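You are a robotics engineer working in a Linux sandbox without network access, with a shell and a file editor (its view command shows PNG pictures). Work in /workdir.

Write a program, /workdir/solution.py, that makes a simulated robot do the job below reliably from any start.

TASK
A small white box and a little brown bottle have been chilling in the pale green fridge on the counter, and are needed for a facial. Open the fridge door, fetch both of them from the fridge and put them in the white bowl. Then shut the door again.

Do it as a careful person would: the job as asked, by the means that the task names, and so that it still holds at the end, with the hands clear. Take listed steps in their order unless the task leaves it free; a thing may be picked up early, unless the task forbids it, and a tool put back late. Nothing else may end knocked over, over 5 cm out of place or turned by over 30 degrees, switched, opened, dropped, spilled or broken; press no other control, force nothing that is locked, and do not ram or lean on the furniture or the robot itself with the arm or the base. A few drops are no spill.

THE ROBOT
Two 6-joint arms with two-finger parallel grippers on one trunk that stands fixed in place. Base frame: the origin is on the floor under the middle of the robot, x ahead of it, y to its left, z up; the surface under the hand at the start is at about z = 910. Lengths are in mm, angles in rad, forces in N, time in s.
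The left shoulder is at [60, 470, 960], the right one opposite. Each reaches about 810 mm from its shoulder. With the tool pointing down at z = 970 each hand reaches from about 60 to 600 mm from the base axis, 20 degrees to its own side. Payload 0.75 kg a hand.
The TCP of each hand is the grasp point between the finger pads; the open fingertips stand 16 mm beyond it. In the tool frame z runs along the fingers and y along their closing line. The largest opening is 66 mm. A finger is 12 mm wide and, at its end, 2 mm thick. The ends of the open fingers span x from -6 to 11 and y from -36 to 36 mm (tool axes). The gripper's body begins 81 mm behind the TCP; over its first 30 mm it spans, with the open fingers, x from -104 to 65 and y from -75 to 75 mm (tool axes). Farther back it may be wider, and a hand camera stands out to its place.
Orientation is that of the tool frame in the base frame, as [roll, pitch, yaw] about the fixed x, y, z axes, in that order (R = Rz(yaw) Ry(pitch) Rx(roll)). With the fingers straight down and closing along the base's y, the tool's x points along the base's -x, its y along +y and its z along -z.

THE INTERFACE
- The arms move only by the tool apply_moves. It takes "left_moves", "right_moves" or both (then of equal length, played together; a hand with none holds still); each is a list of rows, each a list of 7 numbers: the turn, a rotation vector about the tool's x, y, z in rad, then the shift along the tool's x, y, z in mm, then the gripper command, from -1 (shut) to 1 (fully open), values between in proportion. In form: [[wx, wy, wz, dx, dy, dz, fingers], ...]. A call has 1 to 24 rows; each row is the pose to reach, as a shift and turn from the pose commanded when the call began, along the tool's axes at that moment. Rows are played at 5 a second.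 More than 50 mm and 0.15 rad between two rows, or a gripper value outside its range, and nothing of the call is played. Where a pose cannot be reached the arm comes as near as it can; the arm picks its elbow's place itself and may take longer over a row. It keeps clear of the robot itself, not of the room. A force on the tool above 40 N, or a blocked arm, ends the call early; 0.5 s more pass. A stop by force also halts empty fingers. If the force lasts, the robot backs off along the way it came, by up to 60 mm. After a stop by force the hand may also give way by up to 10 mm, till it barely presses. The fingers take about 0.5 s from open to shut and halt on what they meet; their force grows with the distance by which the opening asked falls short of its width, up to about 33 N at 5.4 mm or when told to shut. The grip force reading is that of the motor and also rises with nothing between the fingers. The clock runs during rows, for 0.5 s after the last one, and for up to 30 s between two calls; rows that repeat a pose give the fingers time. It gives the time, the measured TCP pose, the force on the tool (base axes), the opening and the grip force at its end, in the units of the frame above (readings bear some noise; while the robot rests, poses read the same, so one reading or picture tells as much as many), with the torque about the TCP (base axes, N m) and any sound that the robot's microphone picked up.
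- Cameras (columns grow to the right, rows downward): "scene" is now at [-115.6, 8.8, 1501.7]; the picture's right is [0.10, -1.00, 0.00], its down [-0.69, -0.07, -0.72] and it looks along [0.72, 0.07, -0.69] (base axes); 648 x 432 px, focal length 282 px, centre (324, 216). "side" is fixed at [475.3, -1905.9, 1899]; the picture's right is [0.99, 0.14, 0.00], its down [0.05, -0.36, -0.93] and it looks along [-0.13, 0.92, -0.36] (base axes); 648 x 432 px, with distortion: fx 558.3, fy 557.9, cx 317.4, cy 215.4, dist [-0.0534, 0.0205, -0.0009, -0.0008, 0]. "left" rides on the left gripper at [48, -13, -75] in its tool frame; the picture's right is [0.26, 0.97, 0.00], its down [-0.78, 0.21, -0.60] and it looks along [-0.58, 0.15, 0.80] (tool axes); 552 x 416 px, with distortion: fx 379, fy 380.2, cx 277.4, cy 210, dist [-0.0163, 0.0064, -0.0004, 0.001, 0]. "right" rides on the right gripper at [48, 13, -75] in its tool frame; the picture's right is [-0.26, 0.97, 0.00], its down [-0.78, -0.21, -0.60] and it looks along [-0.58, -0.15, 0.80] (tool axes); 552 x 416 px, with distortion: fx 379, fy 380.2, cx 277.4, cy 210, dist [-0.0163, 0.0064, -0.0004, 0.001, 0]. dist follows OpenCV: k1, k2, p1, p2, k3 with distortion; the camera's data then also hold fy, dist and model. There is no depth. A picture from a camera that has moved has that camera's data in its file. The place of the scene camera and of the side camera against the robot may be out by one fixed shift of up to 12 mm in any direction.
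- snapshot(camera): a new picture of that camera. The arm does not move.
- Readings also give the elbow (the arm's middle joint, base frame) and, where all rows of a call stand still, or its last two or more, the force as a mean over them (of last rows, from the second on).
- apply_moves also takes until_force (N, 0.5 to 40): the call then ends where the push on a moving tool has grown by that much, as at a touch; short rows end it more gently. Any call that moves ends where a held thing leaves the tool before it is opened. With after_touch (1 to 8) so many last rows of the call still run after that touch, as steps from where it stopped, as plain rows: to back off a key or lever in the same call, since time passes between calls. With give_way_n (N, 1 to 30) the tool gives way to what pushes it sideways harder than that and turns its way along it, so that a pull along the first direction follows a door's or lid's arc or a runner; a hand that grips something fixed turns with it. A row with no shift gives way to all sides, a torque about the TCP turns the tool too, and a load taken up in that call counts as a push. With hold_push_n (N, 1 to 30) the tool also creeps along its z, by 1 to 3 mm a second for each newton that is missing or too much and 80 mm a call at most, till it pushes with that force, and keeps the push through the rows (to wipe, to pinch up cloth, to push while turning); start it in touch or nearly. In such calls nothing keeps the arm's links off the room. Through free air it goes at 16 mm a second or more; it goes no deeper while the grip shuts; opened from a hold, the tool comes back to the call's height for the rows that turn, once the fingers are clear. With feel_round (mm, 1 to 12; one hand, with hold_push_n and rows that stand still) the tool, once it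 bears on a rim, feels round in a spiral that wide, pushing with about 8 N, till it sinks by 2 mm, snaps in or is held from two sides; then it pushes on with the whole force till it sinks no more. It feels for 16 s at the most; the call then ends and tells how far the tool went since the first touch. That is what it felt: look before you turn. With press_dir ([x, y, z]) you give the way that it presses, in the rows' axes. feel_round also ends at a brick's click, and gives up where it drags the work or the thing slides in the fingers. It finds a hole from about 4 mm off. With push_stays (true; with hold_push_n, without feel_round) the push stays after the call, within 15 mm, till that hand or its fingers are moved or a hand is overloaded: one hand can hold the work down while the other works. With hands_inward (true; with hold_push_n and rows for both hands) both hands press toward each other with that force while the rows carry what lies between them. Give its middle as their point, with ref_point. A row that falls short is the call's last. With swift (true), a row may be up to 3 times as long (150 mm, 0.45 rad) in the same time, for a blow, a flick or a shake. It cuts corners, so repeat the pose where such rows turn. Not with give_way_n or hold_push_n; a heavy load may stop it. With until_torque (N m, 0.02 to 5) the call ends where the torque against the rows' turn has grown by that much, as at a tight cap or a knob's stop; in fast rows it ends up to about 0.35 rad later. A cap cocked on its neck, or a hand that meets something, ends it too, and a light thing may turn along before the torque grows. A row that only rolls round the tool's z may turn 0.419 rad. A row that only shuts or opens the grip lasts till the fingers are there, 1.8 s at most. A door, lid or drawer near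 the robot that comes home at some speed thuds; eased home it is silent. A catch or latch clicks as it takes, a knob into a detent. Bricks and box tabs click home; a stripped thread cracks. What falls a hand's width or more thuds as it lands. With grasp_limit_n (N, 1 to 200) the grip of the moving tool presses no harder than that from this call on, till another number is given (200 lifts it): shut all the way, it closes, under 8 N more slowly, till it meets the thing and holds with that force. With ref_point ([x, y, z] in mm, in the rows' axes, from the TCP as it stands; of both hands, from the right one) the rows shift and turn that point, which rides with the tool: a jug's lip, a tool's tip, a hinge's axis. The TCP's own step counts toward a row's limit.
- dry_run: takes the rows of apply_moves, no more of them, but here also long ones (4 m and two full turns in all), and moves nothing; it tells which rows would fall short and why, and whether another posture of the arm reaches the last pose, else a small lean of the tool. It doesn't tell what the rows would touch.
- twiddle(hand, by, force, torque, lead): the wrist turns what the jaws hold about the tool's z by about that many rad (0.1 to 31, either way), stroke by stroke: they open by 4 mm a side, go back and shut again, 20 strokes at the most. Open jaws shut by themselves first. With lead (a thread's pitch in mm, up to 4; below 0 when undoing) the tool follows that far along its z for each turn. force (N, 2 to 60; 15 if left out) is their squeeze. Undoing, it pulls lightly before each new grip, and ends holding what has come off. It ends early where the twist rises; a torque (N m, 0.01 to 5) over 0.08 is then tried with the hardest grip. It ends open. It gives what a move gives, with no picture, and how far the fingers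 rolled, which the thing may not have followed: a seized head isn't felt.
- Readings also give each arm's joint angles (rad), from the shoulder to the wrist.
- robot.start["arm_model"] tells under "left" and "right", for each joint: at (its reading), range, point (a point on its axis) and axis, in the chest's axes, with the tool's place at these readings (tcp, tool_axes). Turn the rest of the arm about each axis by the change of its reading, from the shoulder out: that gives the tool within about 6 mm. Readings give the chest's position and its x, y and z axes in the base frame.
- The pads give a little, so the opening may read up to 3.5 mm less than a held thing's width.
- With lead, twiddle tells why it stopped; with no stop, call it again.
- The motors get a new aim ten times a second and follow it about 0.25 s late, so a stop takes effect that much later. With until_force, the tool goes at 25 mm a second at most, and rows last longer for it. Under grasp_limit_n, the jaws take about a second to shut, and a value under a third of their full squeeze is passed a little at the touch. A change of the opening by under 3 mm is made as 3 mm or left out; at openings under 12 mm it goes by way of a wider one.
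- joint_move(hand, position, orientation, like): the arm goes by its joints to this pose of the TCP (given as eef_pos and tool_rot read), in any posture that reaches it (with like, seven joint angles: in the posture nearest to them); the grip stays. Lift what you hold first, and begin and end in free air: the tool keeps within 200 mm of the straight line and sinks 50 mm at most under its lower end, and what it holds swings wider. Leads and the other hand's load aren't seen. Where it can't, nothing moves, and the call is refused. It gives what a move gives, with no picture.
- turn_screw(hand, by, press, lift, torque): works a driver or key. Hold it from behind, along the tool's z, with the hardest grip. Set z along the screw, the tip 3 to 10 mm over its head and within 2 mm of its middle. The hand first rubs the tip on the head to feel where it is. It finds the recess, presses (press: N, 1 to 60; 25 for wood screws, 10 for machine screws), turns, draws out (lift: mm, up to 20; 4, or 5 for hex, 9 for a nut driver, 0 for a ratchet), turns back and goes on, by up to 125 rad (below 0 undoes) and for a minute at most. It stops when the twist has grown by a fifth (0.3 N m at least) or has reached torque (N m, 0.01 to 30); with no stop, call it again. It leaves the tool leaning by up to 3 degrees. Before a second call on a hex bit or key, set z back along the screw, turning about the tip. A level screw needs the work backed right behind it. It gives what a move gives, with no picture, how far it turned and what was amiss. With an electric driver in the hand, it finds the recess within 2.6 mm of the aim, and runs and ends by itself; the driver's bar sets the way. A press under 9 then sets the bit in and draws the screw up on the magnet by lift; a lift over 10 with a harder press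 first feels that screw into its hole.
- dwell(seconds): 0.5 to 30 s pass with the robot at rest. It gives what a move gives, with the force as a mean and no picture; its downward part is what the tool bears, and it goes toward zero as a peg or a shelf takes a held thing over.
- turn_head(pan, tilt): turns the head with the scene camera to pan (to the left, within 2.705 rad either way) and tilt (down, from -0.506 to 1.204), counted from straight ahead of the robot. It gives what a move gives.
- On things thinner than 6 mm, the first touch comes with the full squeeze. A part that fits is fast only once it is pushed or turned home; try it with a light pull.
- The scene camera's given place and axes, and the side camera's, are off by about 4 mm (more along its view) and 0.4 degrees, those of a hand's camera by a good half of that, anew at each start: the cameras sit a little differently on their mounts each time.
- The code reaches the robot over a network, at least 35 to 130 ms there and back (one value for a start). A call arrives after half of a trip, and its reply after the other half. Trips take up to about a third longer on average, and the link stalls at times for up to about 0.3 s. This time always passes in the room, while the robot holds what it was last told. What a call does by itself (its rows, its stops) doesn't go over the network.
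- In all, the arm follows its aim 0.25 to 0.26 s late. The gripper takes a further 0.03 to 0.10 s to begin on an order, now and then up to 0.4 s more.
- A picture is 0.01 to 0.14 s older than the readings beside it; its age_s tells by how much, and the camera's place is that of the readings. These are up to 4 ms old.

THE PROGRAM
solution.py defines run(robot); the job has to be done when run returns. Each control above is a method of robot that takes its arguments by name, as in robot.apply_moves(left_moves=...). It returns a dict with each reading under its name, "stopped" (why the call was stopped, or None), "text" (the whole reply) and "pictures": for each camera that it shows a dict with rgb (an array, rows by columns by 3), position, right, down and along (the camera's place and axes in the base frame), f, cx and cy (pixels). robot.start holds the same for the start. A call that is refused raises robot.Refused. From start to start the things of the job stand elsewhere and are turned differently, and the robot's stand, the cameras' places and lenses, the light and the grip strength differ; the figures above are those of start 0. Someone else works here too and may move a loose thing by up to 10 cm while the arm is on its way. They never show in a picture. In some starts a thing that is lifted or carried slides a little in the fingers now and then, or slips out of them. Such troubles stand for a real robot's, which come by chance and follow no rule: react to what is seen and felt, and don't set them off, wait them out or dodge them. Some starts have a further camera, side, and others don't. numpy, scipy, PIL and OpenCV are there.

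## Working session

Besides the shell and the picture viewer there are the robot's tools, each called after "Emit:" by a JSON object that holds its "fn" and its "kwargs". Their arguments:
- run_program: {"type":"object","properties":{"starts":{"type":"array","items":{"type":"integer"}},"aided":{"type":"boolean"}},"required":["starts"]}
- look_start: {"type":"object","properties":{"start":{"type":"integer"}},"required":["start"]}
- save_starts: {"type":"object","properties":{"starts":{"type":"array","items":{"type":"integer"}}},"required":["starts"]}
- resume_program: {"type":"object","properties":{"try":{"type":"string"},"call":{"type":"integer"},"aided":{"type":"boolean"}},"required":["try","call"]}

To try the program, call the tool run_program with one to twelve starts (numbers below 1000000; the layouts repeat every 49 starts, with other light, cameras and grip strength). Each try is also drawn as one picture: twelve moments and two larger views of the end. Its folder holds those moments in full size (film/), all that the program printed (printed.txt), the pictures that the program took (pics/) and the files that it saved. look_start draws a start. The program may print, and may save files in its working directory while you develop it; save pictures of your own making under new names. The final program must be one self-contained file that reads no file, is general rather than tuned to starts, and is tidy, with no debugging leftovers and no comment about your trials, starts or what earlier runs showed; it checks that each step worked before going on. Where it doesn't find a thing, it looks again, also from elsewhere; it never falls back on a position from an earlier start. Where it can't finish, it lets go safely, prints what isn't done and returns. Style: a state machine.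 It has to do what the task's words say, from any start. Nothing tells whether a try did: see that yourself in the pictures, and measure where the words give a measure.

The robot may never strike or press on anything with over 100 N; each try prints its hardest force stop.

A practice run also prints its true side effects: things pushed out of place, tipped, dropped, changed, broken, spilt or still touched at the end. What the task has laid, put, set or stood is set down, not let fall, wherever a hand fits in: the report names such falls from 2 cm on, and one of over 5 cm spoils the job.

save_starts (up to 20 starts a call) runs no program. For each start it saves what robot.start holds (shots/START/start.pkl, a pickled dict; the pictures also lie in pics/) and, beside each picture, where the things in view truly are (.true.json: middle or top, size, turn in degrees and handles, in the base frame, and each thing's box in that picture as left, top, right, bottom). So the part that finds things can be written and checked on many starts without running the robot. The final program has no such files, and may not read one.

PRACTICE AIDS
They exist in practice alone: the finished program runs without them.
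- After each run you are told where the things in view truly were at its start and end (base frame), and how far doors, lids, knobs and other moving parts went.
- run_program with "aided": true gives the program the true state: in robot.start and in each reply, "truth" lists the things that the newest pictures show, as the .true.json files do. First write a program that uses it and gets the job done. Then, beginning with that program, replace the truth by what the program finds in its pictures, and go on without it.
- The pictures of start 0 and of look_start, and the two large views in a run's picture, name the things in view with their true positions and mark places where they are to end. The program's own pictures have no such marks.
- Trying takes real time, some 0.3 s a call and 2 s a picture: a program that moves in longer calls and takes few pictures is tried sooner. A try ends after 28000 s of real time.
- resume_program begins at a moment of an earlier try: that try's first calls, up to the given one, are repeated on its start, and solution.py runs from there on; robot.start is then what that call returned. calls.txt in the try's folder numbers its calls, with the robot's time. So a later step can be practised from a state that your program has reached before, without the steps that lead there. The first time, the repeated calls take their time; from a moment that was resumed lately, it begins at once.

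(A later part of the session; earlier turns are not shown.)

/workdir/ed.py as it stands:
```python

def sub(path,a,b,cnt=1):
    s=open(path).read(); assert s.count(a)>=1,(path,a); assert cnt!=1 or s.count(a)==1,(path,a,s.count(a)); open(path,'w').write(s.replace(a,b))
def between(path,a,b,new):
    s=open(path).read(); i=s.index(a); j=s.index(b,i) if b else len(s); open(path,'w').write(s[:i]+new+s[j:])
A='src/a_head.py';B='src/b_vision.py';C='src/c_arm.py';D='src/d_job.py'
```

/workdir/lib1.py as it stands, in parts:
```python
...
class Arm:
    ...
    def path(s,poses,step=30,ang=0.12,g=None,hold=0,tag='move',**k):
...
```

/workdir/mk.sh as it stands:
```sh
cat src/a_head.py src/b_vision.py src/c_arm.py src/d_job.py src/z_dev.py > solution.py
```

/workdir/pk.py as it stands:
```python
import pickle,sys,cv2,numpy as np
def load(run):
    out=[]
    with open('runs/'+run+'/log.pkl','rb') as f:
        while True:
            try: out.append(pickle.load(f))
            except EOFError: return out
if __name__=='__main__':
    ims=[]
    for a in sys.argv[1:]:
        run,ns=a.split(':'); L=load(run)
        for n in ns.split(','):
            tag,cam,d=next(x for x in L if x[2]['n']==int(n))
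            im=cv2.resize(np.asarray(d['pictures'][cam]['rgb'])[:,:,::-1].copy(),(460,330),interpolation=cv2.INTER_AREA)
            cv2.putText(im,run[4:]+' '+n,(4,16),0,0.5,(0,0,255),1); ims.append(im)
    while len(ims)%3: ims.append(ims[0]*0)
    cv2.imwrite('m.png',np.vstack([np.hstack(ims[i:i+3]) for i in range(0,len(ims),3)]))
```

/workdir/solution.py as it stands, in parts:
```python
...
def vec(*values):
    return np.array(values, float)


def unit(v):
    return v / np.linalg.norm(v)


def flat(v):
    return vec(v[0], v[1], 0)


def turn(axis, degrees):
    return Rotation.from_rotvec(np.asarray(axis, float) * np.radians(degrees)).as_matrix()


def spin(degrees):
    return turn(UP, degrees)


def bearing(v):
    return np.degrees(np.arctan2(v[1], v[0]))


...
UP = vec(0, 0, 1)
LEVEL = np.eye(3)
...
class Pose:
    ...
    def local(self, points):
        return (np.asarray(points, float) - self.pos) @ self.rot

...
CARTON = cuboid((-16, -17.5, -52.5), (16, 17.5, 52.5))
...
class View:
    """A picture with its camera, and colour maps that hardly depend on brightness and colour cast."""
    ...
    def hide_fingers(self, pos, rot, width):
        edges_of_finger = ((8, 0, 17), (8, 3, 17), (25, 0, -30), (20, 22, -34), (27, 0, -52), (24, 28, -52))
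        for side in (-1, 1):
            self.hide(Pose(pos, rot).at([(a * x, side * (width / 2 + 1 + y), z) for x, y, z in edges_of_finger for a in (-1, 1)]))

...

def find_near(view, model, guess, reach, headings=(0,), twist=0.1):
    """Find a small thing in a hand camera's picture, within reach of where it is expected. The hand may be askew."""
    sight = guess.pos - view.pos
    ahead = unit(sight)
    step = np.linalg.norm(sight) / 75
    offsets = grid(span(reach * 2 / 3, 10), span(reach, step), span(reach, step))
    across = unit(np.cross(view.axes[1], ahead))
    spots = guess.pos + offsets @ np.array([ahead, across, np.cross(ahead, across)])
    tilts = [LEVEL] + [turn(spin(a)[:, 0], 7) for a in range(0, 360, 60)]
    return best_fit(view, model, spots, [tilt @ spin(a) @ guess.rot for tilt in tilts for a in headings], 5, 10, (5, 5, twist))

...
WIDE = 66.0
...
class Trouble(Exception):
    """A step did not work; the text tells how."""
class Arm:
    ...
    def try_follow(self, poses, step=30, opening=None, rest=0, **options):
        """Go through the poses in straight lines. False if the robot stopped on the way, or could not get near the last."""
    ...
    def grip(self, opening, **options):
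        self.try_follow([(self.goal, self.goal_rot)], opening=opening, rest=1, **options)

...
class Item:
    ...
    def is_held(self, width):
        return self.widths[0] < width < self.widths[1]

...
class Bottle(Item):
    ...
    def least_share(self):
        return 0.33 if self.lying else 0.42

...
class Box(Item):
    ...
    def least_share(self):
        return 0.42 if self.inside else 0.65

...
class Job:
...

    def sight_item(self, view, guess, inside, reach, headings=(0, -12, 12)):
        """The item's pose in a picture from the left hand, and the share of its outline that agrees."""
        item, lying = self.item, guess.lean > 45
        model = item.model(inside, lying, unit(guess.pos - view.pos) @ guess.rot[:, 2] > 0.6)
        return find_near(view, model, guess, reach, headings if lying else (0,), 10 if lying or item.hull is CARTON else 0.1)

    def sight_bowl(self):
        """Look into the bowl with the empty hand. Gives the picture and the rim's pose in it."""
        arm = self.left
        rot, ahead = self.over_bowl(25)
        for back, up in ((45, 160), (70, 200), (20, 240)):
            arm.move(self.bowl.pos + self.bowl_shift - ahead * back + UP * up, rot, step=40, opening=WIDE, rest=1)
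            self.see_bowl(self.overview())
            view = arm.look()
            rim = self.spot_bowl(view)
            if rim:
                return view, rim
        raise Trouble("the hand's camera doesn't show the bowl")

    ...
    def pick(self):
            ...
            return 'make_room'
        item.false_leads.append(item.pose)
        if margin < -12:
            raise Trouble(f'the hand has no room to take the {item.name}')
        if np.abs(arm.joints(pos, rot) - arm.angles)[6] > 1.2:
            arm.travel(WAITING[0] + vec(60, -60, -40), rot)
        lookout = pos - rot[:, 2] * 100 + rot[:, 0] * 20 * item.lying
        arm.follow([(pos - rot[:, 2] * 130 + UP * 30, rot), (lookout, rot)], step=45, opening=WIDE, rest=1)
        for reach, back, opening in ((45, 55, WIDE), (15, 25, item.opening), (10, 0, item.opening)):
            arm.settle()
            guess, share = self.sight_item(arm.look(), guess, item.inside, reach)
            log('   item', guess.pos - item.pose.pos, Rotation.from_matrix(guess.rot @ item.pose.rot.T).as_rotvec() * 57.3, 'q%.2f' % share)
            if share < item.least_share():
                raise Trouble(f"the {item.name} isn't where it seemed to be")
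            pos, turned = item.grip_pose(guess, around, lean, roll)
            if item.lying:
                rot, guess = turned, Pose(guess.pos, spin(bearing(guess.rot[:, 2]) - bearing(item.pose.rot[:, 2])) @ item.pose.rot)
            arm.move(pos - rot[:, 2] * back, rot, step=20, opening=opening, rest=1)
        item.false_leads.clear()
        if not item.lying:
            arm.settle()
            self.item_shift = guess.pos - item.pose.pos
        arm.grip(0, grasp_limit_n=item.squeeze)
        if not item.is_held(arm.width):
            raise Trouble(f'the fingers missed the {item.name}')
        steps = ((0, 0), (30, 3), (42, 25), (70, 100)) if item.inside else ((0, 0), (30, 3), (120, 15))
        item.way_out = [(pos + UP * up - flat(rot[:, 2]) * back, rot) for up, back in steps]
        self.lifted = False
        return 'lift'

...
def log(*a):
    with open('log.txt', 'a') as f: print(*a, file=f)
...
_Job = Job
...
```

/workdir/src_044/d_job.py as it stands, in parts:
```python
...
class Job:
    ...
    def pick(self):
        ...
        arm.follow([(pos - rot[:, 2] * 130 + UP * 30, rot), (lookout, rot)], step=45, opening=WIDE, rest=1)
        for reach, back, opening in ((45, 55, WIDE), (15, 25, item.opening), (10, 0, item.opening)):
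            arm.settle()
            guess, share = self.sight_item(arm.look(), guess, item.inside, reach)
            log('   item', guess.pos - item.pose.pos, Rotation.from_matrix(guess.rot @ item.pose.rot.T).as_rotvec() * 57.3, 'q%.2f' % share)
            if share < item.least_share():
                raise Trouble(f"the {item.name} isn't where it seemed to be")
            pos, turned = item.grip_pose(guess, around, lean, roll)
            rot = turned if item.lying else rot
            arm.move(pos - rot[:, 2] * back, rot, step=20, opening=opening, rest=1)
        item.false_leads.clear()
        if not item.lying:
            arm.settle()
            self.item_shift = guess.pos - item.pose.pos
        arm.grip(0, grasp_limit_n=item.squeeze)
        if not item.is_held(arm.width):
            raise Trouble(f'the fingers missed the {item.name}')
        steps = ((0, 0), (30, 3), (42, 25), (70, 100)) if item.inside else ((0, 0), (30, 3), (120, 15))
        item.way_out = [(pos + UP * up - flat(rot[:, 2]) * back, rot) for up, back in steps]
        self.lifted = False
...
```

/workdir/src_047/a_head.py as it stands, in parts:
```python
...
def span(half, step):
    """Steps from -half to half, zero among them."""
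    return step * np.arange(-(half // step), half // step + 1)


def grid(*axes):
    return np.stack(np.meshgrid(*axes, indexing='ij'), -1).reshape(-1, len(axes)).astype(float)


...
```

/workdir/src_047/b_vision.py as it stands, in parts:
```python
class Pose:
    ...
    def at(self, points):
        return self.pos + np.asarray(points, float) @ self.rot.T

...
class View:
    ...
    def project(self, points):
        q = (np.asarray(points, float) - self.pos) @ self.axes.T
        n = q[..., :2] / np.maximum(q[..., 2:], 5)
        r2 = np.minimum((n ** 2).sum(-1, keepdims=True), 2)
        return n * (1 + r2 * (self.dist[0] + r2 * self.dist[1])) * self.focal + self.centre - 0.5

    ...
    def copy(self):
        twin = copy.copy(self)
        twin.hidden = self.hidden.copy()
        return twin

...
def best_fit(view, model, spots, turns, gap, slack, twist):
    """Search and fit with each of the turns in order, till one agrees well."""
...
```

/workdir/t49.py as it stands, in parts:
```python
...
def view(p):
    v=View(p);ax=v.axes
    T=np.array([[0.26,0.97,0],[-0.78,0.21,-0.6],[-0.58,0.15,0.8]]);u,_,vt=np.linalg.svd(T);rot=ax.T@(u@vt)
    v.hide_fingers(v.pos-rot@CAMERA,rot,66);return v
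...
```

```bash
cd /workdir && cat > /tmp/e.py <<'EOF'
import sys
sys.path.insert(0,'/workdir')
from ed import *
sub(D, """            if item.lying:
                rot, guess = turned, Pose(guess.pos, spin(bearing(guess.rot[:, 2]) - bearing(item.pose.rot[:, 2])) @ item.pose.rot)
""", """            rot = turned if item.lying else rot
            if item.lying and share < 0.7:
                guess = Pose(guess.pos, spin(bearing(guess.rot[:, 2]) - bearing(item.pose.rot[:, 2])) @ item.pose.rot)
""")
sub(D, """        if not item.is_held(arm.width):
            raise Trouble(f'the fingers missed the {item.name}')
""", """        if not item.inside and arm.width >= item.widths[1]:  # wedged aslant: draw it clear of the fridge
            pos = pos - self.fridge.rot[:, 0] * 30
            arm.try_follow([(pos, rot)], step=8, rest=2)
        if not item.is_held(arm.width):
            raise Trouble(f'the fingers missed the {item.name}')
""")
between(D, "    def sight_item(self", "    def sight_bowl(self):", '''    def sight_item(self, view, guess, inside, reach):
        """The item's pose in a picture from the left hand, and the share of its outline that agrees."""
        item, lying = self.item, guess.lean > 45
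        model = item.model(inside, lying, unit(guess.pos - view.pos) @ guess.rot[:, 2] > 0.6)
        turns = [spin(a) for a in (0, -12, 12)] if lying else [LEVEL]
        if abs(guess.lean - 90) < 1 and not inside and self.fridge.local(guess.pos)[0] > -210:  # it may be propped on the sill
            turns += [turn(np.cross(UP, guess.rot[:, 2]), a) for a in (-24, 24)]
        return find_near(view, model, guess, reach, turns, 10 if lying or item.hull is CARTON else 0.1)

''')
sub(B, "def find_near(view, model, guess, reach, headings=(0,), twist=0.1):", "def find_near(view, model, guess, reach, turns=(LEVEL,), twist=0.1):")
sub(B, "[tilt @ spin(a) @ guess.rot for tilt in tilts for a in headings]", "[tilt @ rot @ guess.rot for tilt in tilts for rot in turns]")
EOF
python3 /tmp/e.py && sh mk.sh && grep -n "sight_item\|find_near" src/*.py | cut -c1-170 && cat > t60.py <<'EOF'
import numpy as np
from pk import load
from solution import *
L=load('047_start5')
class J(Job):
    def __init__(s): pass
j=J(); j.item=Box(); j.fridge=Pose(vec(618,-48,910))
g=Pose(vec(424,-52,926.5)+vec(16,10,-2),spin(150)@turn((0,1,0),90))
for n,reach in ((163,45),(166,15)):
    d=next(x[2] for x in L if x[2]['n']==n); v=View(d['pictures']['left']); v.hide_fingers(*d['arms']['left'][:3])
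    g,q=j.sight_item(v,g,False,reach); print(n,g.pos,g.rot[:,2].round(2).tolist(),round(g.lean),'q%.2f'%q,d['TR']['box'])
EOF
python3 t60.py; python3 pk.py 047_start5:163,166,185 047_start27:123,185,181
```

```text
src/b_vision.py:269:def find_near(view, model, guess, reach, turns=(LEVEL,), twist=0.1):
src/d_job.py:485:        seen, share = find_near(view, RIM, rim.moved(self.bowl_shift), 45)
src/d_job.py:497:    def sight_item(self, view, guess, inside, reach):
src/d_job.py:504:        return find_near(view, model, guess, reach, turns, 10 if lying or item.hull is CARTON else 0.1)
src/d_job.py:729:            leads = [(merit + self.sight_item(view, pose.moved(self.bowl_shift), inside, 50)[1], pose, inside) for merit, pose, inside in leads]
src/d_job.py:753:            guess, share = self.sight_item(arm.look(), guess, item.inside, reach)
163 [448.8 -47.8 935.6] [-0.83, 0.54, -0.14] 98 q0.80 {'name': 'eye gel box', 'centre': [436.0, -61.0, 951.0], 'size': [36.0, 32.0, 105.0], 'yaw': 59.0, 'tilt': 115, 'foot_top_z': [910.0, 992.0]}
166 [447.3 -54.  935.2] [-0.81, 0.57, -0.15] 98 q0.62 {'name': 'eye gel box', 'centre': [436.0, -61.0, 951.0], 'size': [36.0, 32.0, 105.0], 'yaw': 59.0, 'tilt': 115, 'foot_top_z': [910.0, 992.0]}Traceback (most recent call last):
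  File "/workdir/pk.py", line 13, in <module>
    tag,cam,d=next(x for x in L if x[2]['n']==int(n))
              ~~~~^^^^^^^^^^^^^^^^^^^^^^^^^^^^^^^^^^^
StopIteration
```

View /workdir/m.png

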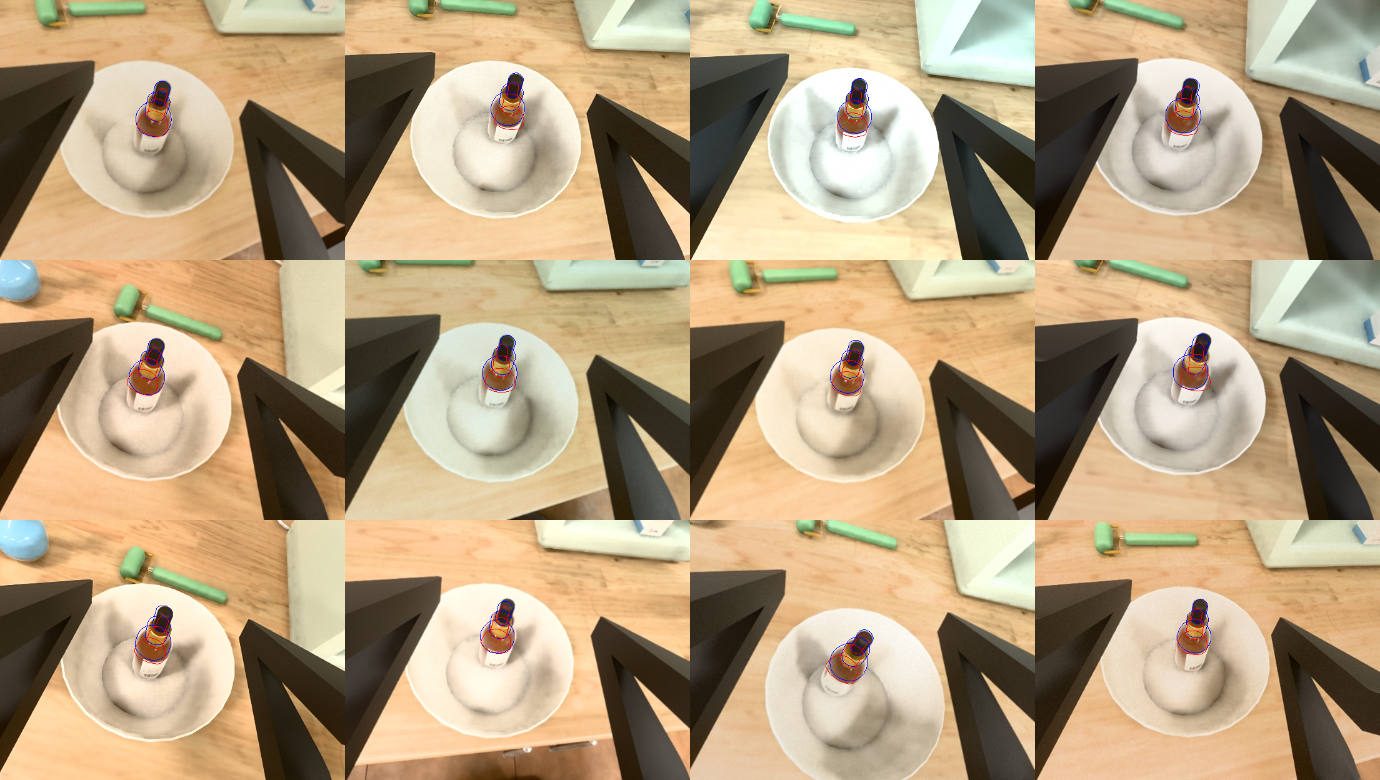

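```bash
cd /workdir && cat >> t60.py <<'EOF'
ims=[]
g=Pose(vec(424,-52,926.5)+vec(16,10,-2),spin(150)@turn((0,1,0),90))
for n,reach in ((163,45),(166,15),(185,45)):
    d=next(x[2] for x in L if x[2]['n']==n); v=View(d['pictures']['left']); v.hide_fingers(*d['arms']['left'][:3])
    g,q=j.sight_item(v,g,False,reach)
    t0=Pose(vec(436,-61,951)+vec(5,12,-3),spin(149)@turn((0,1,0),115))
    t,qt=best_fit(v,[('pale',CARTON)],t0.pos+grid(span(12,3),span(12,3),span(12,3)),[t0.rot],5,10,(5,5,10))
    print(n,q,'| from truth',t.pos,round(t.lean),qt)
    im=np.asarray(d['pictures']['left']['rgb'])[:,:,::-1].copy()
    for pose,c in ((g,(0,0,255)),(t,(255,0,0))): cv2.polylines(im,[cv2.convexHull(v.project(pose.at(CARTON)).astype(np.int32))],True,c,1)
    ims.append(cv2.resize(np.vstack([im,cv2.cvtColor(np.clip(v.maps['pale']*80+150,0,255).astype(np.uint8),cv2.COLOR_GRAY2BGR)]),(460,690)))
cv2.imwrite('m.png',np.hstack(ims))
EOF
python3 t60.py | cut -c1-100
```

```text
163 [448.8 -47.8 935.6] [-0.83, 0.54, -0.14] 98 q0.80 {'name': 'eye gel box', 'centre': [436.0, -61.
166 [447.3 -54.  935.2] [-0.81, 0.57, -0.15] 98 q0.62 {'name': 'eye gel box', 'centre': [436.0, -61.
163 0.8046875 | from truth [445.7 -45.7 945.1] 112 0.9452054794520548
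166 0.6153846153846154 | from truth [445.3 -50.5 943.4] 110 0.6
185 0.5888888888888889 | from truth [446.1 -54.2 935.1] 110 0.35609756097560974
```

View /workdir/m.png

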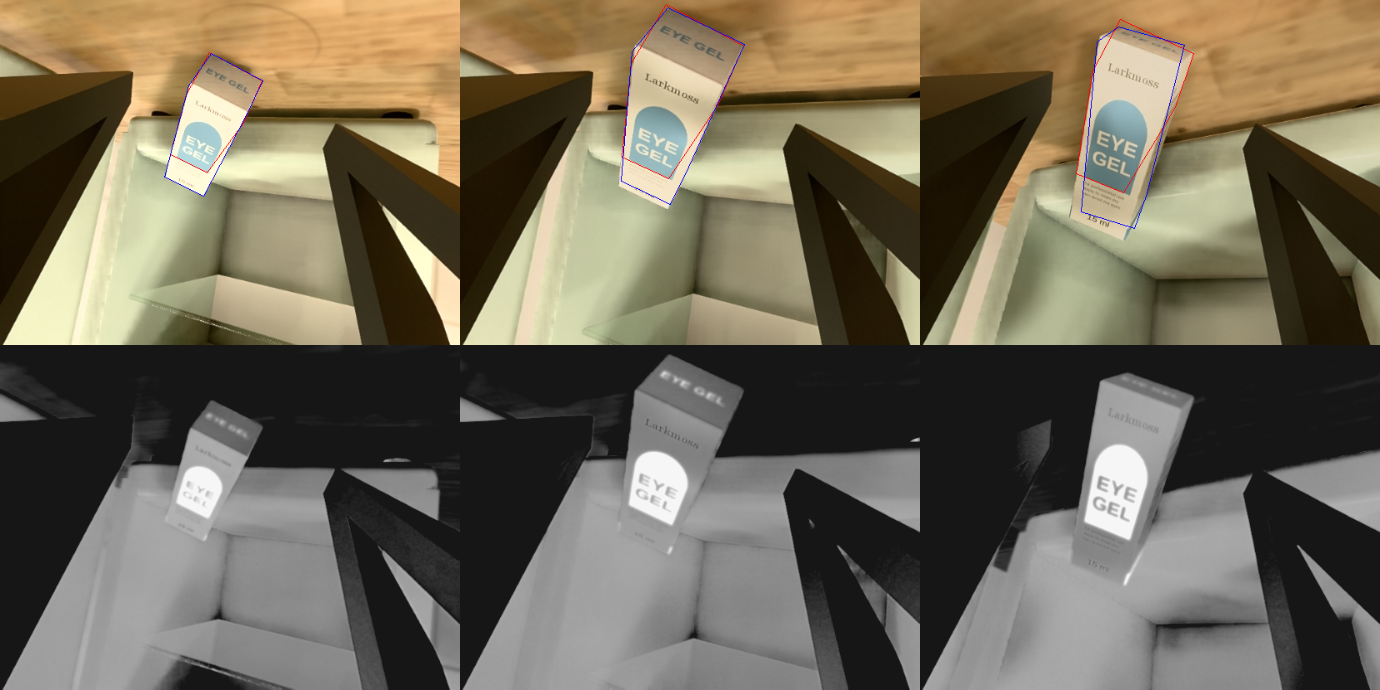

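```bash
cd /workdir && cat > /tmp/e.py <<'EOF'
import sys
sys.path.insert(0,'/workdir')
from ed import *
sub(D, """        if abs(guess.lean - 90) < 1 and not inside and self.fridge.local(guess.pos)[0] > -210:  # it may be propped on the sill
            turns += [turn(np.cross(UP, guess.rot[:, 2]), a) for a in (-24, 24)]
""", "")
sub(D, """        for reach, back, opening in ((45, 55, WIDE), (15, 25, item.opening), (10, 0, item.opening)):
""", """        least = item.least_share()
        for reach, back, opening in ((45, 55, WIDE), (15, 25, item.opening), (10, 0, item.opening)):
""")
sub(D, """            if share < item.least_share():
                raise Trouble(f"the {item.name} isn't where it seemed to be")
""", """            if share < least:
                raise Trouble(f"the {item.name} isn't where it seemed to be")
            least = min(least, 0.42)
""")
EOF
python3 /tmp/e.py && sh mk.sh && cat > x10.py <<'EOF'

class Job(Job):
    def carry(self, poses, step):
        seed = int(abs(self.robot.start['left_eef_pos'][0] * 10 + self.robot.start['right_eef_pos'][1] * 10))
        name, (k, frac) = SCEN[seed % len(SCEN)]
        for pose in poses:
            self.cnt = getattr(self, 'cnt', Counter()); self.cnt[self.item.name] += 1
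            if self.item.name == name and self.cnt[name] == k:
                arm = self.left
                log('   INJECT drop', name, k, frac)
                mid = arm.goal + (pose[0] - arm.goal) * frac
                arm.try_follow([(mid, arm.goal_rot)], step=step)
                arm.try_follow([(mid + unit(pose[0] - mid + 1e-3) * 30, arm.goal_rot)], step=step, opening=arm.width + 8)
                arm.try_follow([(arm.goal + UP * 25 - flat(arm.goal_rot[:, 2]) * 25, arm.goal_rot)]); arm.grip(0)
            _Job.carry(self, [pose], step)
SCEN = [(n, w) for n in ('box', 'bottle') for w in ((2, 0.5), (2, 0.95), (3, 0.2), (3, 0.45))]
EOF
cat x10.py >> solution.py && python3 -c "import solution" && rm -rf src_052 && cp -r src src_052
```

```text
(no output)
```

Emit:
{"fn": "run_program", "kwargs": {"starts": [5,27,2,9,17,24,33,40], "aided": true}}

```text
start 5: the program ran to its end; ended at 293 s after 238 calls; force stops 0; side effects: none; picture: runs/052_start5/film.png
truly, at the start (base frame, mm): skincare fridge door middle [463.0, -49.0, 1070.0], turned to 0.0 degrees (shut 0.0, open 115.0); manicure soak bowl middle [414.0, 183.0, 938.0], turned 96.0 degrees; coconut oil bottle middle [430.0, 510.0, 979.0], turned -90.0 degrees; cooling globe middle [400.0, 410.0, 972.0], turned 90.0 degrees; almond oil bottle middle [430.0, 610.0, 979.0], turned -90.0 degrees; cooling globe middle [520.0, 410.0, 972.0], turned 90.0 degrees; skincare fridge power switch middle [530.0, -189.0, 960.0], turned to -10.0 degrees (shut -10.0, open 10.0); teal wax pot middle [400.0, 730.0, 954.0], turned 90.0 degrees; jade roller stone middle [550.0, 295.0, 921.0], turned to 1.6 degrees (shut 0.0, open 360.0); massage oil warmer power switch middle [626.0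, 555.0, 945.0], turned to -10.0 degrees (shut -10.0, open 10.0); skincare fridge middle [620.0, -50.0, 1065.0], turned -90.0 degrees; jade roller middle [550.0, 233.0, 918.0], turned -180.0 degrees; massage oil warmer middle [680.0, 550.0, 965.0], turned -90.0 degrees
truly, at the end (base frame, mm): skincare fridge door middle [461.0, -48.0, 1070.0], turned to 0.0 degrees (shut 0.0, open 115.0); lavender oil bottle middle [435.0, 185.0, 960.0], turned 141.0 degrees; manicure soak bowl middle [414.0, 183.0, 938.0], turned 96.0 degrees; eye gel box middle [396.0, 192.0, 966.0], turned -109.0 degrees; coconut oil bottle middle [430.0, 510.0, 979.0], turned -90.0 degrees; cooling globe middle [400.0, 410.0, 972.0], turned 90.0 degrees; almond oil bottle middle [430.0, 610.0, 979.0], turned -90.0 degrees; cooling globe middle [520.0, 410.0, 972.0], turned 90.0 degrees; teal wax pot middle [400.0, 730.0, 954.0], turned 90.0 degrees; jade roller stone middle [550.0, 295.0, 921.0], turned to 1.6 degrees (shut 0.0, open 360.0); skincare fridge power switch middle [528.0, -189.0, 960.0], turned to -10.0 degrees (shut -10.0, open 10.0)
truly, parts that move: skincare fridge door turns from 0 (shut) to 115 (open) degrees: 0 at the start, 0 to 94.5 on the way, 0 at the end; skincare fridge power switch turns from -10 (shut) to 10 (open) degrees: -10 at the start, -10 to -10 on the way, -10 at the end; jade roller stone turns from 0 (shut) to 360 (open) degrees: 1.6 at the start, 1.6 to 1.6 on the way, 1.6 at the end; massage oil warmer power switch turns from -10 (shut) to 10 (open) degrees: -10 at the start, -10 to -10 on the way, -10 at the end; third warming counter cupboard door turns from 0 (shut) to 94 (open) degrees: 0 at the start, 0 to 0 on the way, 0 at the end
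place: the bottle slipped out of the fingers
lift: the box slipped out of the fingers
pick: the box isn't where it seemed to be
Both are in the bowl and the door is shut.

start 27: the program ran to its end; ended at 238 s after 191 calls; force stops 0; side effects: none; picture: runs/052_start27/film.png
truly, at the start (base frame, mm): skincare fridge door middle [463.0, -49.0, 1070.0], turned to 0.0 degrees (shut 0.0, open 115.0); manicure soak bowl middle [376.0, 226.0, 938.0], turned 61.0 degrees; skincare fridge power switch middle [530.0, -189.0, 960.0], turned to -10.0 degrees (shut -10.0, open 10.0); skincare fridge middle [620.0, -50.0, 1065.0], turned -90.0 degrees; jade roller middle [550.0, 233.0, 918.0], turned 180.0 degrees; cooling globe middle [400.0, 410.0, 972.0], turned 90.0 degrees; jade roller stone middle [550.0, 295.0, 921.0], turned to 1.6 degrees (shut 0.0, open 360.0)
truly, at the end (base frame, mm): skincare fridge door middle [455.0, -51.0, 1070.0], turned to 0.0 degrees (shut 0.0, open 115.0); lavender oil bottle middle [426.0, 210.0, 954.0], turned 146.0 degrees; manicure soak bowl middle [388.0, 223.0, 938.0], turned 56.0 degrees; eye gel box middle [350.0, 245.0, 970.0], turned -121.0 degrees; coconut oil bottle middle [430.0, 510.0, 979.0], turned -90.0 degrees; cooling globe middle [400.0, 410.0, 972.0], turned 90.0 degrees; almond oil bottle middle [430.0, 610.0, 979.0], turned -90.0 degrees; cooling globe middle [520.0, 410.0, 972.0], turned 90.0 degrees; teal wax pot middle [400.0, 730.0, 954.0], turned 90.0 degrees; jade roller stone middle [550.0, 295.0, 921.0], turned to 1.6 degrees (shut 0.0, open 360.0)
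truly, parts that move: skincare fridge door turns from 0 (shut) to 115 (open) degrees: 0 at the start, 0 to 96.4 on the way, 0 at the end; skincare fridge power switch turns from -10 (shut) to 10 (open) degrees: -10 at the start, -10 to -10 on the way, -10 at the end; jade roller stone turns from 0 (shut) to 360 (open) degrees: 1.6 at the start, 1.6 to 1.6 on the way, 1.6 at the end; massage oil warmer power switch turns from -10 (shut) to 10 (open) degrees: -10 at the start, -10 to -10 on the way, -10 at the end; right warming counter cupboard door turns from 0 (shut) to 94 (open) degrees: 0 at the start, 0 to 0 on the way, 0 at the end
lift: the box slipped out of the fingers
Both are in the bowl and the door is shut.

start 2: the program ran to its end; ended at 363 s after 274 calls; force stops 0; side effects: none; picture: runs/052_start2/film.png
truly, at the start (base frame, mm): skincare fridge door middle [463.0, -49.0, 1070.0], turned to 0.0 degrees (shut 0.0, open 115.0); manicure soak bowl middle [403.0, 282.0, 938.0], turned -23.0 degrees; coconut oil bottle middle [430.0, 510.0, 979.0], turned -90.0 degrees; cooling globe middle [400.0, 410.0, 972.0], turned 90.0 degrees; almond oil bottle middle [430.0, 610.0, 979.0], turned -90.0 degrees; cooling globe middle [520.0, 410.0, 972.0], turned 90.0 degrees; teal wax pot middle [400.0, 730.0, 954.0], turned 90.0 degrees; jade roller stone middle [550.0, 295.0, 921.0], turned to 1.6 degrees (shut 0.0, open 360.0); skincare fridge middle [620.0, -50.0, 1065.0], turned -90.0 degrees; massage oil warmer power switch middle [626.0, 555.0, 945.0], turned to -10.0 degrees (shut -10.0, open 10.0); jade roller middle [550.0, 233.0, 918.0], turned 180.0 degrees; massage oil warmer middle [680.0, 550.0, 965.0], turned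 -90.0 degrees
truly, at the end (base frame, mm): skincare fridge door middle [462.0, -50.0, 1070.0], turned to 0.0 degrees (shut 0.0, open 115.0); lavender oil bottle middle [428.0, 282.0, 960.0], turned 157.0 degrees; manicure soak bowl middle [403.0, 282.0, 938.0], turned -23.0 degrees; eye gel box middle [385.0, 276.0, 966.0], turned -92.0 degrees; coconut oil bottle middle [430.0, 510.0, 979.0], turned -90.0 degrees; cooling globe middle [400.0, 410.0, 972.0], turned 90.0 degrees; almond oil bottle middle [430.0, 610.0, 979.0], turned -90.0 degrees; cooling globe middle [520.0, 410.0, 972.0], turned 90.0 degrees; teal wax pot middle [400.0, 730.0, 954.0], turned 90.0 degrees; jade roller stone middle [550.0, 295.0, 921.0], turned to 1.6 degrees (shut 0.0, open 360.0)
truly, parts that move: skincare fridge door turns from 0 (shut) to 115 (open) degrees: 0 at the start, 0 to 96.8 on the way, 0 at the end; jade roller stone turns from 0 (shut) to 360 (open) degrees: 1.6 at the start, 1.6 to 1.6 on the way, 1.6 at the end; massage oil warmer power switch turns from -10 (shut) to 10 (open) degrees: -10 at the start, -10 to -10 on the way, -10 at the end; right warming counter cupboard door turns from 0 (shut) to 94 (open) degrees: 0 at the start, 0 to 0 on the way, 0 at the end
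lift: the bottle slipped out of the fingers
lift: the bottle slipped out of the fingers
lift: the box slipped out of the fingers
lift: the box slipped out of the fingers
Both are in the bowl and the door is shut.

start 9: the program ran to its end; ended at 240 s after 201 calls; force stops 0; side effects: none; picture: runs/052_start9/film.png
truly, at the start (base frame, mm): skincare fridge door middle [513.0, 1.0, 1070.0], turned to 0.0 degrees (shut 0.0, open 115.0); manicure soak bowl middle [367.0, 246.0, 938.0], turned 69.0 degrees; cooling globe middle [450.0, 460.0, 972.0], turned 90.0 degrees; jade roller middle [600.0, 283.0, 918.0], turned 180.0 degrees; jade roller stone middle [600.0, 345.0, 921.0], turned to 1.6 degrees (shut 0.0, open 360.0); skincare fridge middle [670.0, 0.0, 1065.0], turned -90.0 degrees; cooling globe middle [570.0, 460.0, 972.0], turned 90.0 degrees
truly, at the end (base frame, mm): skincare fridge door middle [513.0, 1.0, 1070.0], turned to 0.0 degrees (shut 0.0, open 115.0); lavender oil bottle middle [385.0, 238.0, 960.0], turned -34.0 degrees; manicure soak bowl middle [367.0, 246.0, 938.0], turned 69.0 degrees; eye gel box middle [352.0, 245.0, 966.0], turned 80.0 degrees; cooling globe middle [450.0, 460.0, 972.0], turned 90.0 degrees; coconut oil bottle middle [480.0, 560.0, 979.0], turned -90.0 degrees; almond oil bottle middle [480.0, 660.0, 979.0], turned -90.0 degrees; cooling globe middle [570.0, 460.0, 972.0], turned 90.0 degrees; jade roller stone middle [600.0, 345.0, 921.0], turned to 1.6 degrees (shut 0.0, open 360.0)
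truly, parts that move: skincare fridge door turns from 0 (shut) to 115 (open) degrees: 0 at the start, 0 to 95.9 on the way, 0 at the end; jade roller stone turns from 0 (shut) to 360 (open) degrees: 1.6 at the start, 1.6 to 1.6 on the way, 1.6 at the end
lift: the bottle slipped out of the fingers
Both are in the bowl and the door is shut.

start 17: the program ran to its end; ended at 250 s after 207 calls; force stops 0; side effects: none; picture: runs/052_start17/film.png
truly, at the start (base frame, mm): skincare fridge door middle [563.0, 1.0, 1070.0], turned to 0.0 degrees (shut 0.0, open 115.0); manicure soak bowl middle [404.0, 213.0, 938.0], turned 94.0 degrees; eye gel box middle [600.0, -20.0, 1010.0], turned 90.0 degrees; cooling globe middle [500.0, 460.0, 972.0], turned 90.0 degrees; coconut oil bottle middle [530.0, 560.0, 979.0], turned -90.0 degrees; almond oil bottle middle [530.0, 660.0, 979.0], turned -90.0 degrees; cooling globe middle [620.0, 460.0, 972.0], turned 90.0 degrees; skincare fridge power switch middle [630.0, -139.0, 960.0], turned to -10.0 degrees (shut -10.0, open 10.0); teal wax pot middle [500.0, 780.0, 954.0], turned 90.0 degrees; jade roller stone middle [650.0, 345.0, 921.0], turned to 1.6 degrees (shut 0.0, open 360.0)
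truly, at the end (base frame, mm): skincare fridge door middle [562.0, 1.0, 1070.0], turned to 0.0 degrees (shut 0.0, open 115.0); lavender oil bottle middle [421.0, 208.0, 960.0], turned -69.0 degrees; manicure soak bowl middle [404.0, 213.0, 938.0], turned 94.0 degrees; eye gel box middle [387.0, 217.0, 966.0], turned 102.0 degrees; cooling globe middle [500.0, 460.0, 972.0], turned 90.0 degrees; coconut oil bottle middle [530.0, 560.0, 979.0], turned -90.0 degrees; almond oil bottle middle [530.0, 660.0, 979.0], turned -90.0 degrees; cooling globe middle [620.0, 460.0, 972.0], turned 90.0 degrees
truly, parts that move: skincare fridge door turns from 0 (shut) to 115 (open) degrees: 0 at the start, 0 to 96.6 on the way, 0 at the end; skincare fridge power switch turns from -10 (shut) to 10 (open) degrees: -10 at the start, -10 to -10 on the way, -10 at the end; jade roller stone turns from 0 (shut) to 360 (open) degrees: 1.6 at the start, 1.6 to 1.6 on the way, 1.6 at the end; right warming counter cupboard door turns from 0 (shut) to 94 (open) degrees: 0 at the start, 0 to 0 on the way, 0 at the end
lift: the bottle slipped out of the fingers
Both are in the bowl and the door is shut.

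start 24: the program ran to its end; ended at 219 s after 183 calls; force stops 0; side effects: none; picture: runs/052_start24/film.png
truly, at the start (base frame, mm): skincare fridge door middle [463.0, -49.0, 1070.0], turned to 0.0 degrees (shut 0.0, open 115.0); manicure soak bowl middle [318.0, 172.0, 938.0], turned -64.0 degrees; coconut oil bottle middle [430.0, 510.0, 979.0], turned -90.0 degrees; cooling globe middle [400.0, 410.0, 972.0], turned 90.0 degrees; almond oil bottle middle [430.0, 610.0, 979.0], turned -90.0 degrees; skincare fridge power switch middle [530.0, -189.0, 960.0], turned to -10.0 degrees (shut -10.0, open 10.0); cooling globe middle [520.0, 410.0, 972.0], turned 90.0 degrees; teal wax pot middle [400.0, 730.0, 954.0], turned 90.0 degrees; skincare fridge middle [620.0, -50.0, 1065.0], turned -90.0 degrees; jade roller stone middle [550.0, 295.0, 921.0], turned to 1.6 degrees (shut 0.0, open 360.0); massage oil warmer power switch middle [626.0, 555.0, 945.0], turned to -10.0 degrees (shut -10.0, open 10.0); jade roller middle [550.0, 233.0, 918.0], turned 180.0 degrees; massage oil warmer middle [680.0, 550.0, 965.0], turned -90.0 degrees
truly, at the end (base frame, mm): skincare fridge door middle [461.0, -50.0, 1070.0], turned to 0.0 degrees (shut 0.0, open 115.0); lavender oil bottle middle [337.0, 162.0, 960.0], turned 87.0 degrees; manicure soak bowl middle [318.0, 172.0, 938.0], turned -64.0 degrees; eye gel box middle [298.0, 170.0, 966.0], turned -107.0 degrees; coconut oil bottle middle [430.0, 510.0, 979.0], turned -90.0 degrees; cooling globe middle [400.0, 410.0, 972.0], turned 90.0 degrees; almond oil bottle middle [430.0, 610.0, 979.0], turned -90.0 degrees; cooling globe middle [520.0, 410.0, 972.0], turned 90.0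 degrees; teal wax pot middle [400.0, 730.0, 954.0], turned 90.0 degrees; jade roller stone middle [550.0, 295.0, 921.0], turned to 1.6 degrees (shut 0.0, open 360.0); skincare fridge power switch middle [528.0, -190.0, 960.0], turned to -10.0 degrees (shut -10.0, open 10.0)
truly, parts that move: skincare fridge door turns from 0 (shut) to 115 (open) degrees: 0 at the start, 0 to 98.5 on the way, 0 at the end; skincare fridge power switch turns from -10 (shut) to 10 (open) degrees: -10 at the start, -10 to -10 on the way, -10 at the end; jade roller stone turns from 0 (shut) to 360 (open) degrees: 1.6 at the start, 1.6 to 1.6 on the way, 1.6 at the end; massage oil warmer power switch turns from -10 (shut) to 10 (open) degrees: -10 at the start, -10 to -10 on the way, -10 at the end; right warming counter cupboard door turns from 0 (shut) to 94 (open) degrees: 0 at the start, 0 to 0 on the way, 0 at the end
lift: the box slipped out of the fingers
Both are in the bowl and the door is shut.

start 33: the program ran to its end; ended at 236 s after 198 calls; force stops 0; side effects: none; picture: runs/052_start33/film.png
truly, at the start (base frame, mm): skincare fridge door middle [513.0, 1.0, 1070.0], turned to 0.0 degrees (shut 0.0, open 115.0); manicure soak bowl middle [375.0, 282.0, 938.0], turned 41.0 degrees; skincare fridge power switch middle [580.0, -139.0, 960.0], turned to -10.0 degrees (shut -10.0, open 10.0); skincare fridge middle [670.0, 0.0, 1065.0], turned -90.0 degrees
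truly, at the end (base frame, mm): skincare fridge door middle [512.0, 2.0, 1070.0], turned to 0.0 degrees (shut 0.0, open 115.0); lavender oil bottle middle [393.0, 276.0, 960.0], turned -130.0 degrees; manicure soak bowl middle [375.0, 282.0, 938.0], turned 41.0 degrees; eye gel box middle [355.0, 282.0, 966.0], turned 88.0 degrees; cooling globe middle [450.0, 460.0, 972.0], turned 90.0 degrees; coconut oil bottle middle [480.0, 560.0, 979.0], turned -90.0 degrees; almond oil bottle middle [480.0, 660.0, 979.0], turned -90.0 degrees; cooling globe middle [570.0, 460.0, 972.0], turned 90.0 degrees; jade roller stone middle [600.0, 345.0, 921.0], turned to 1.6 degrees (shut 0.0, open 360.0)
truly, parts that move: skincare fridge door turns from 0 (shut) to 115 (open) degrees: 0 at the start, 0 to 95 on the way, 0 at the end; skincare fridge power switch turns from -10 (shut) to 10 (open) degrees: -10 at the start, -10 to -10 on the way, -10 at the end; jade roller stone turns from 0 (shut) to 360 (open) degrees: 1.6 at the start, 1.6 to 1.6 on the way, 1.6 at the end; right warming counter cupboard door turns from 0 (shut) to 94 (open) degrees: 0 at the start, 0 to 0 on the way, 0 at the end; massage oil warmer power switch turns from -10 (shut) to 10 (open) degrees: -10 at the start, -10 to -10 on the way, -10 at the end
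lift: the bottle slipped out of the fingers
Both are in the bowl and the door is shut.

start 40: the program ran to its end; ended at 260 s after 220 calls; force stops 0; side effects: none; picture: runs/052_start40/film.png
truly, at the start (base frame, mm): skincare fridge door middle [563.0, 51.0, 1070.0], turned to 0.0 degrees (shut 0.0, open 115.0); manicure soak bowl middle [482.0, 227.0, 938.0], turned 106.0 degrees; cooling globe middle [500.0, 510.0, 972.0], turned 90.0 degrees
truly, at the end (base frame, mm): skincare fridge door middle [562.0, 50.0, 1070.0], turned to 0.0 degrees (shut 0.0, open 115.0); lavender oil bottle middle [496.0, 250.0, 960.0], turned 153.0 degrees; manicure soak bowl middle [474.0, 252.0, 938.0], turned 104.0 degrees; eye gel box middle [461.0, 249.0, 966.0], turned 89.0 degrees; cooling globe middle [500.0, 510.0, 972.0], turned 90.0 degrees; coconut oil bottle middle [530.0, 610.0, 979.0], turned -90.0 degrees; almond oil bottle middle [530.0, 710.0, 979.0], turned -90.0 degrees; cooling globe middle [620.0, 510.0, 972.0], turned 90.0 degrees
truly, parts that move: skincare fridge door turns from 0 (shut) to 115 (open) degrees: 0 at the start, 0 to 95.6 on the way, 0 at the end; jade roller stone turns from 0 (shut) to 360 (open) degrees: 1.6 at the start, 1.6 to 1.6 on the way, 1.6 at the end; skincare fridge power switch turns from -10 (shut) to 10 (open) degrees: -10 at the start, -10 to -10 on the way, -10 at the end; right warming counter cupboard door turns from 0 (shut) to 94 (open) degrees: 0 at the start, 0 to 0 on the way, 0 at the end
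lift: the bottle slipped out of the fingers
Both are in the bowl and the door is shut.
```

```bash
cd /workdir && cat mkfinal.py && python3 mkfinal.py && python3 -c "import solution" && wc -l solution.py && grep -n "log(" solution.py | head
```

```text
import re
text=''.join(open('src/%s.py'%n).read() for n in ('a_head','b_vision','c_arm','d_job'))
text=''.join(l for l in text.splitlines(True) if not l.lstrip().startswith('log('))
for a,b in (("fridge, share, score = find_on_counter(view, SHUT_FRIDGE","fridge, share, _ = find_on_counter(view, SHUT_FRIDGE"),
            ("merit, margin, around, lean, roll = self.plan_grip","_, margin, around, lean, roll = self.plan_grip")):
    assert text.count(a)==1,a
    text=text.replace(a,b)
text=re.sub(r'\n+(# -{20,} )',r'\n\n\n\1',text)
text=re.sub(r"    def ray\(self.*?\n\n","",text,flags=re.S)
text=text.replace("COUNTER = 910.0\n\nclass","COUNTER = 910.0\n\n\nclass")
open('solution.py','w').write(text.rstrip()+'\n')
1428 solution.py
154:        self.colour = np.log(cv2.GaussianBlur(rgb, (0, 0), 0.6) + 12)
```

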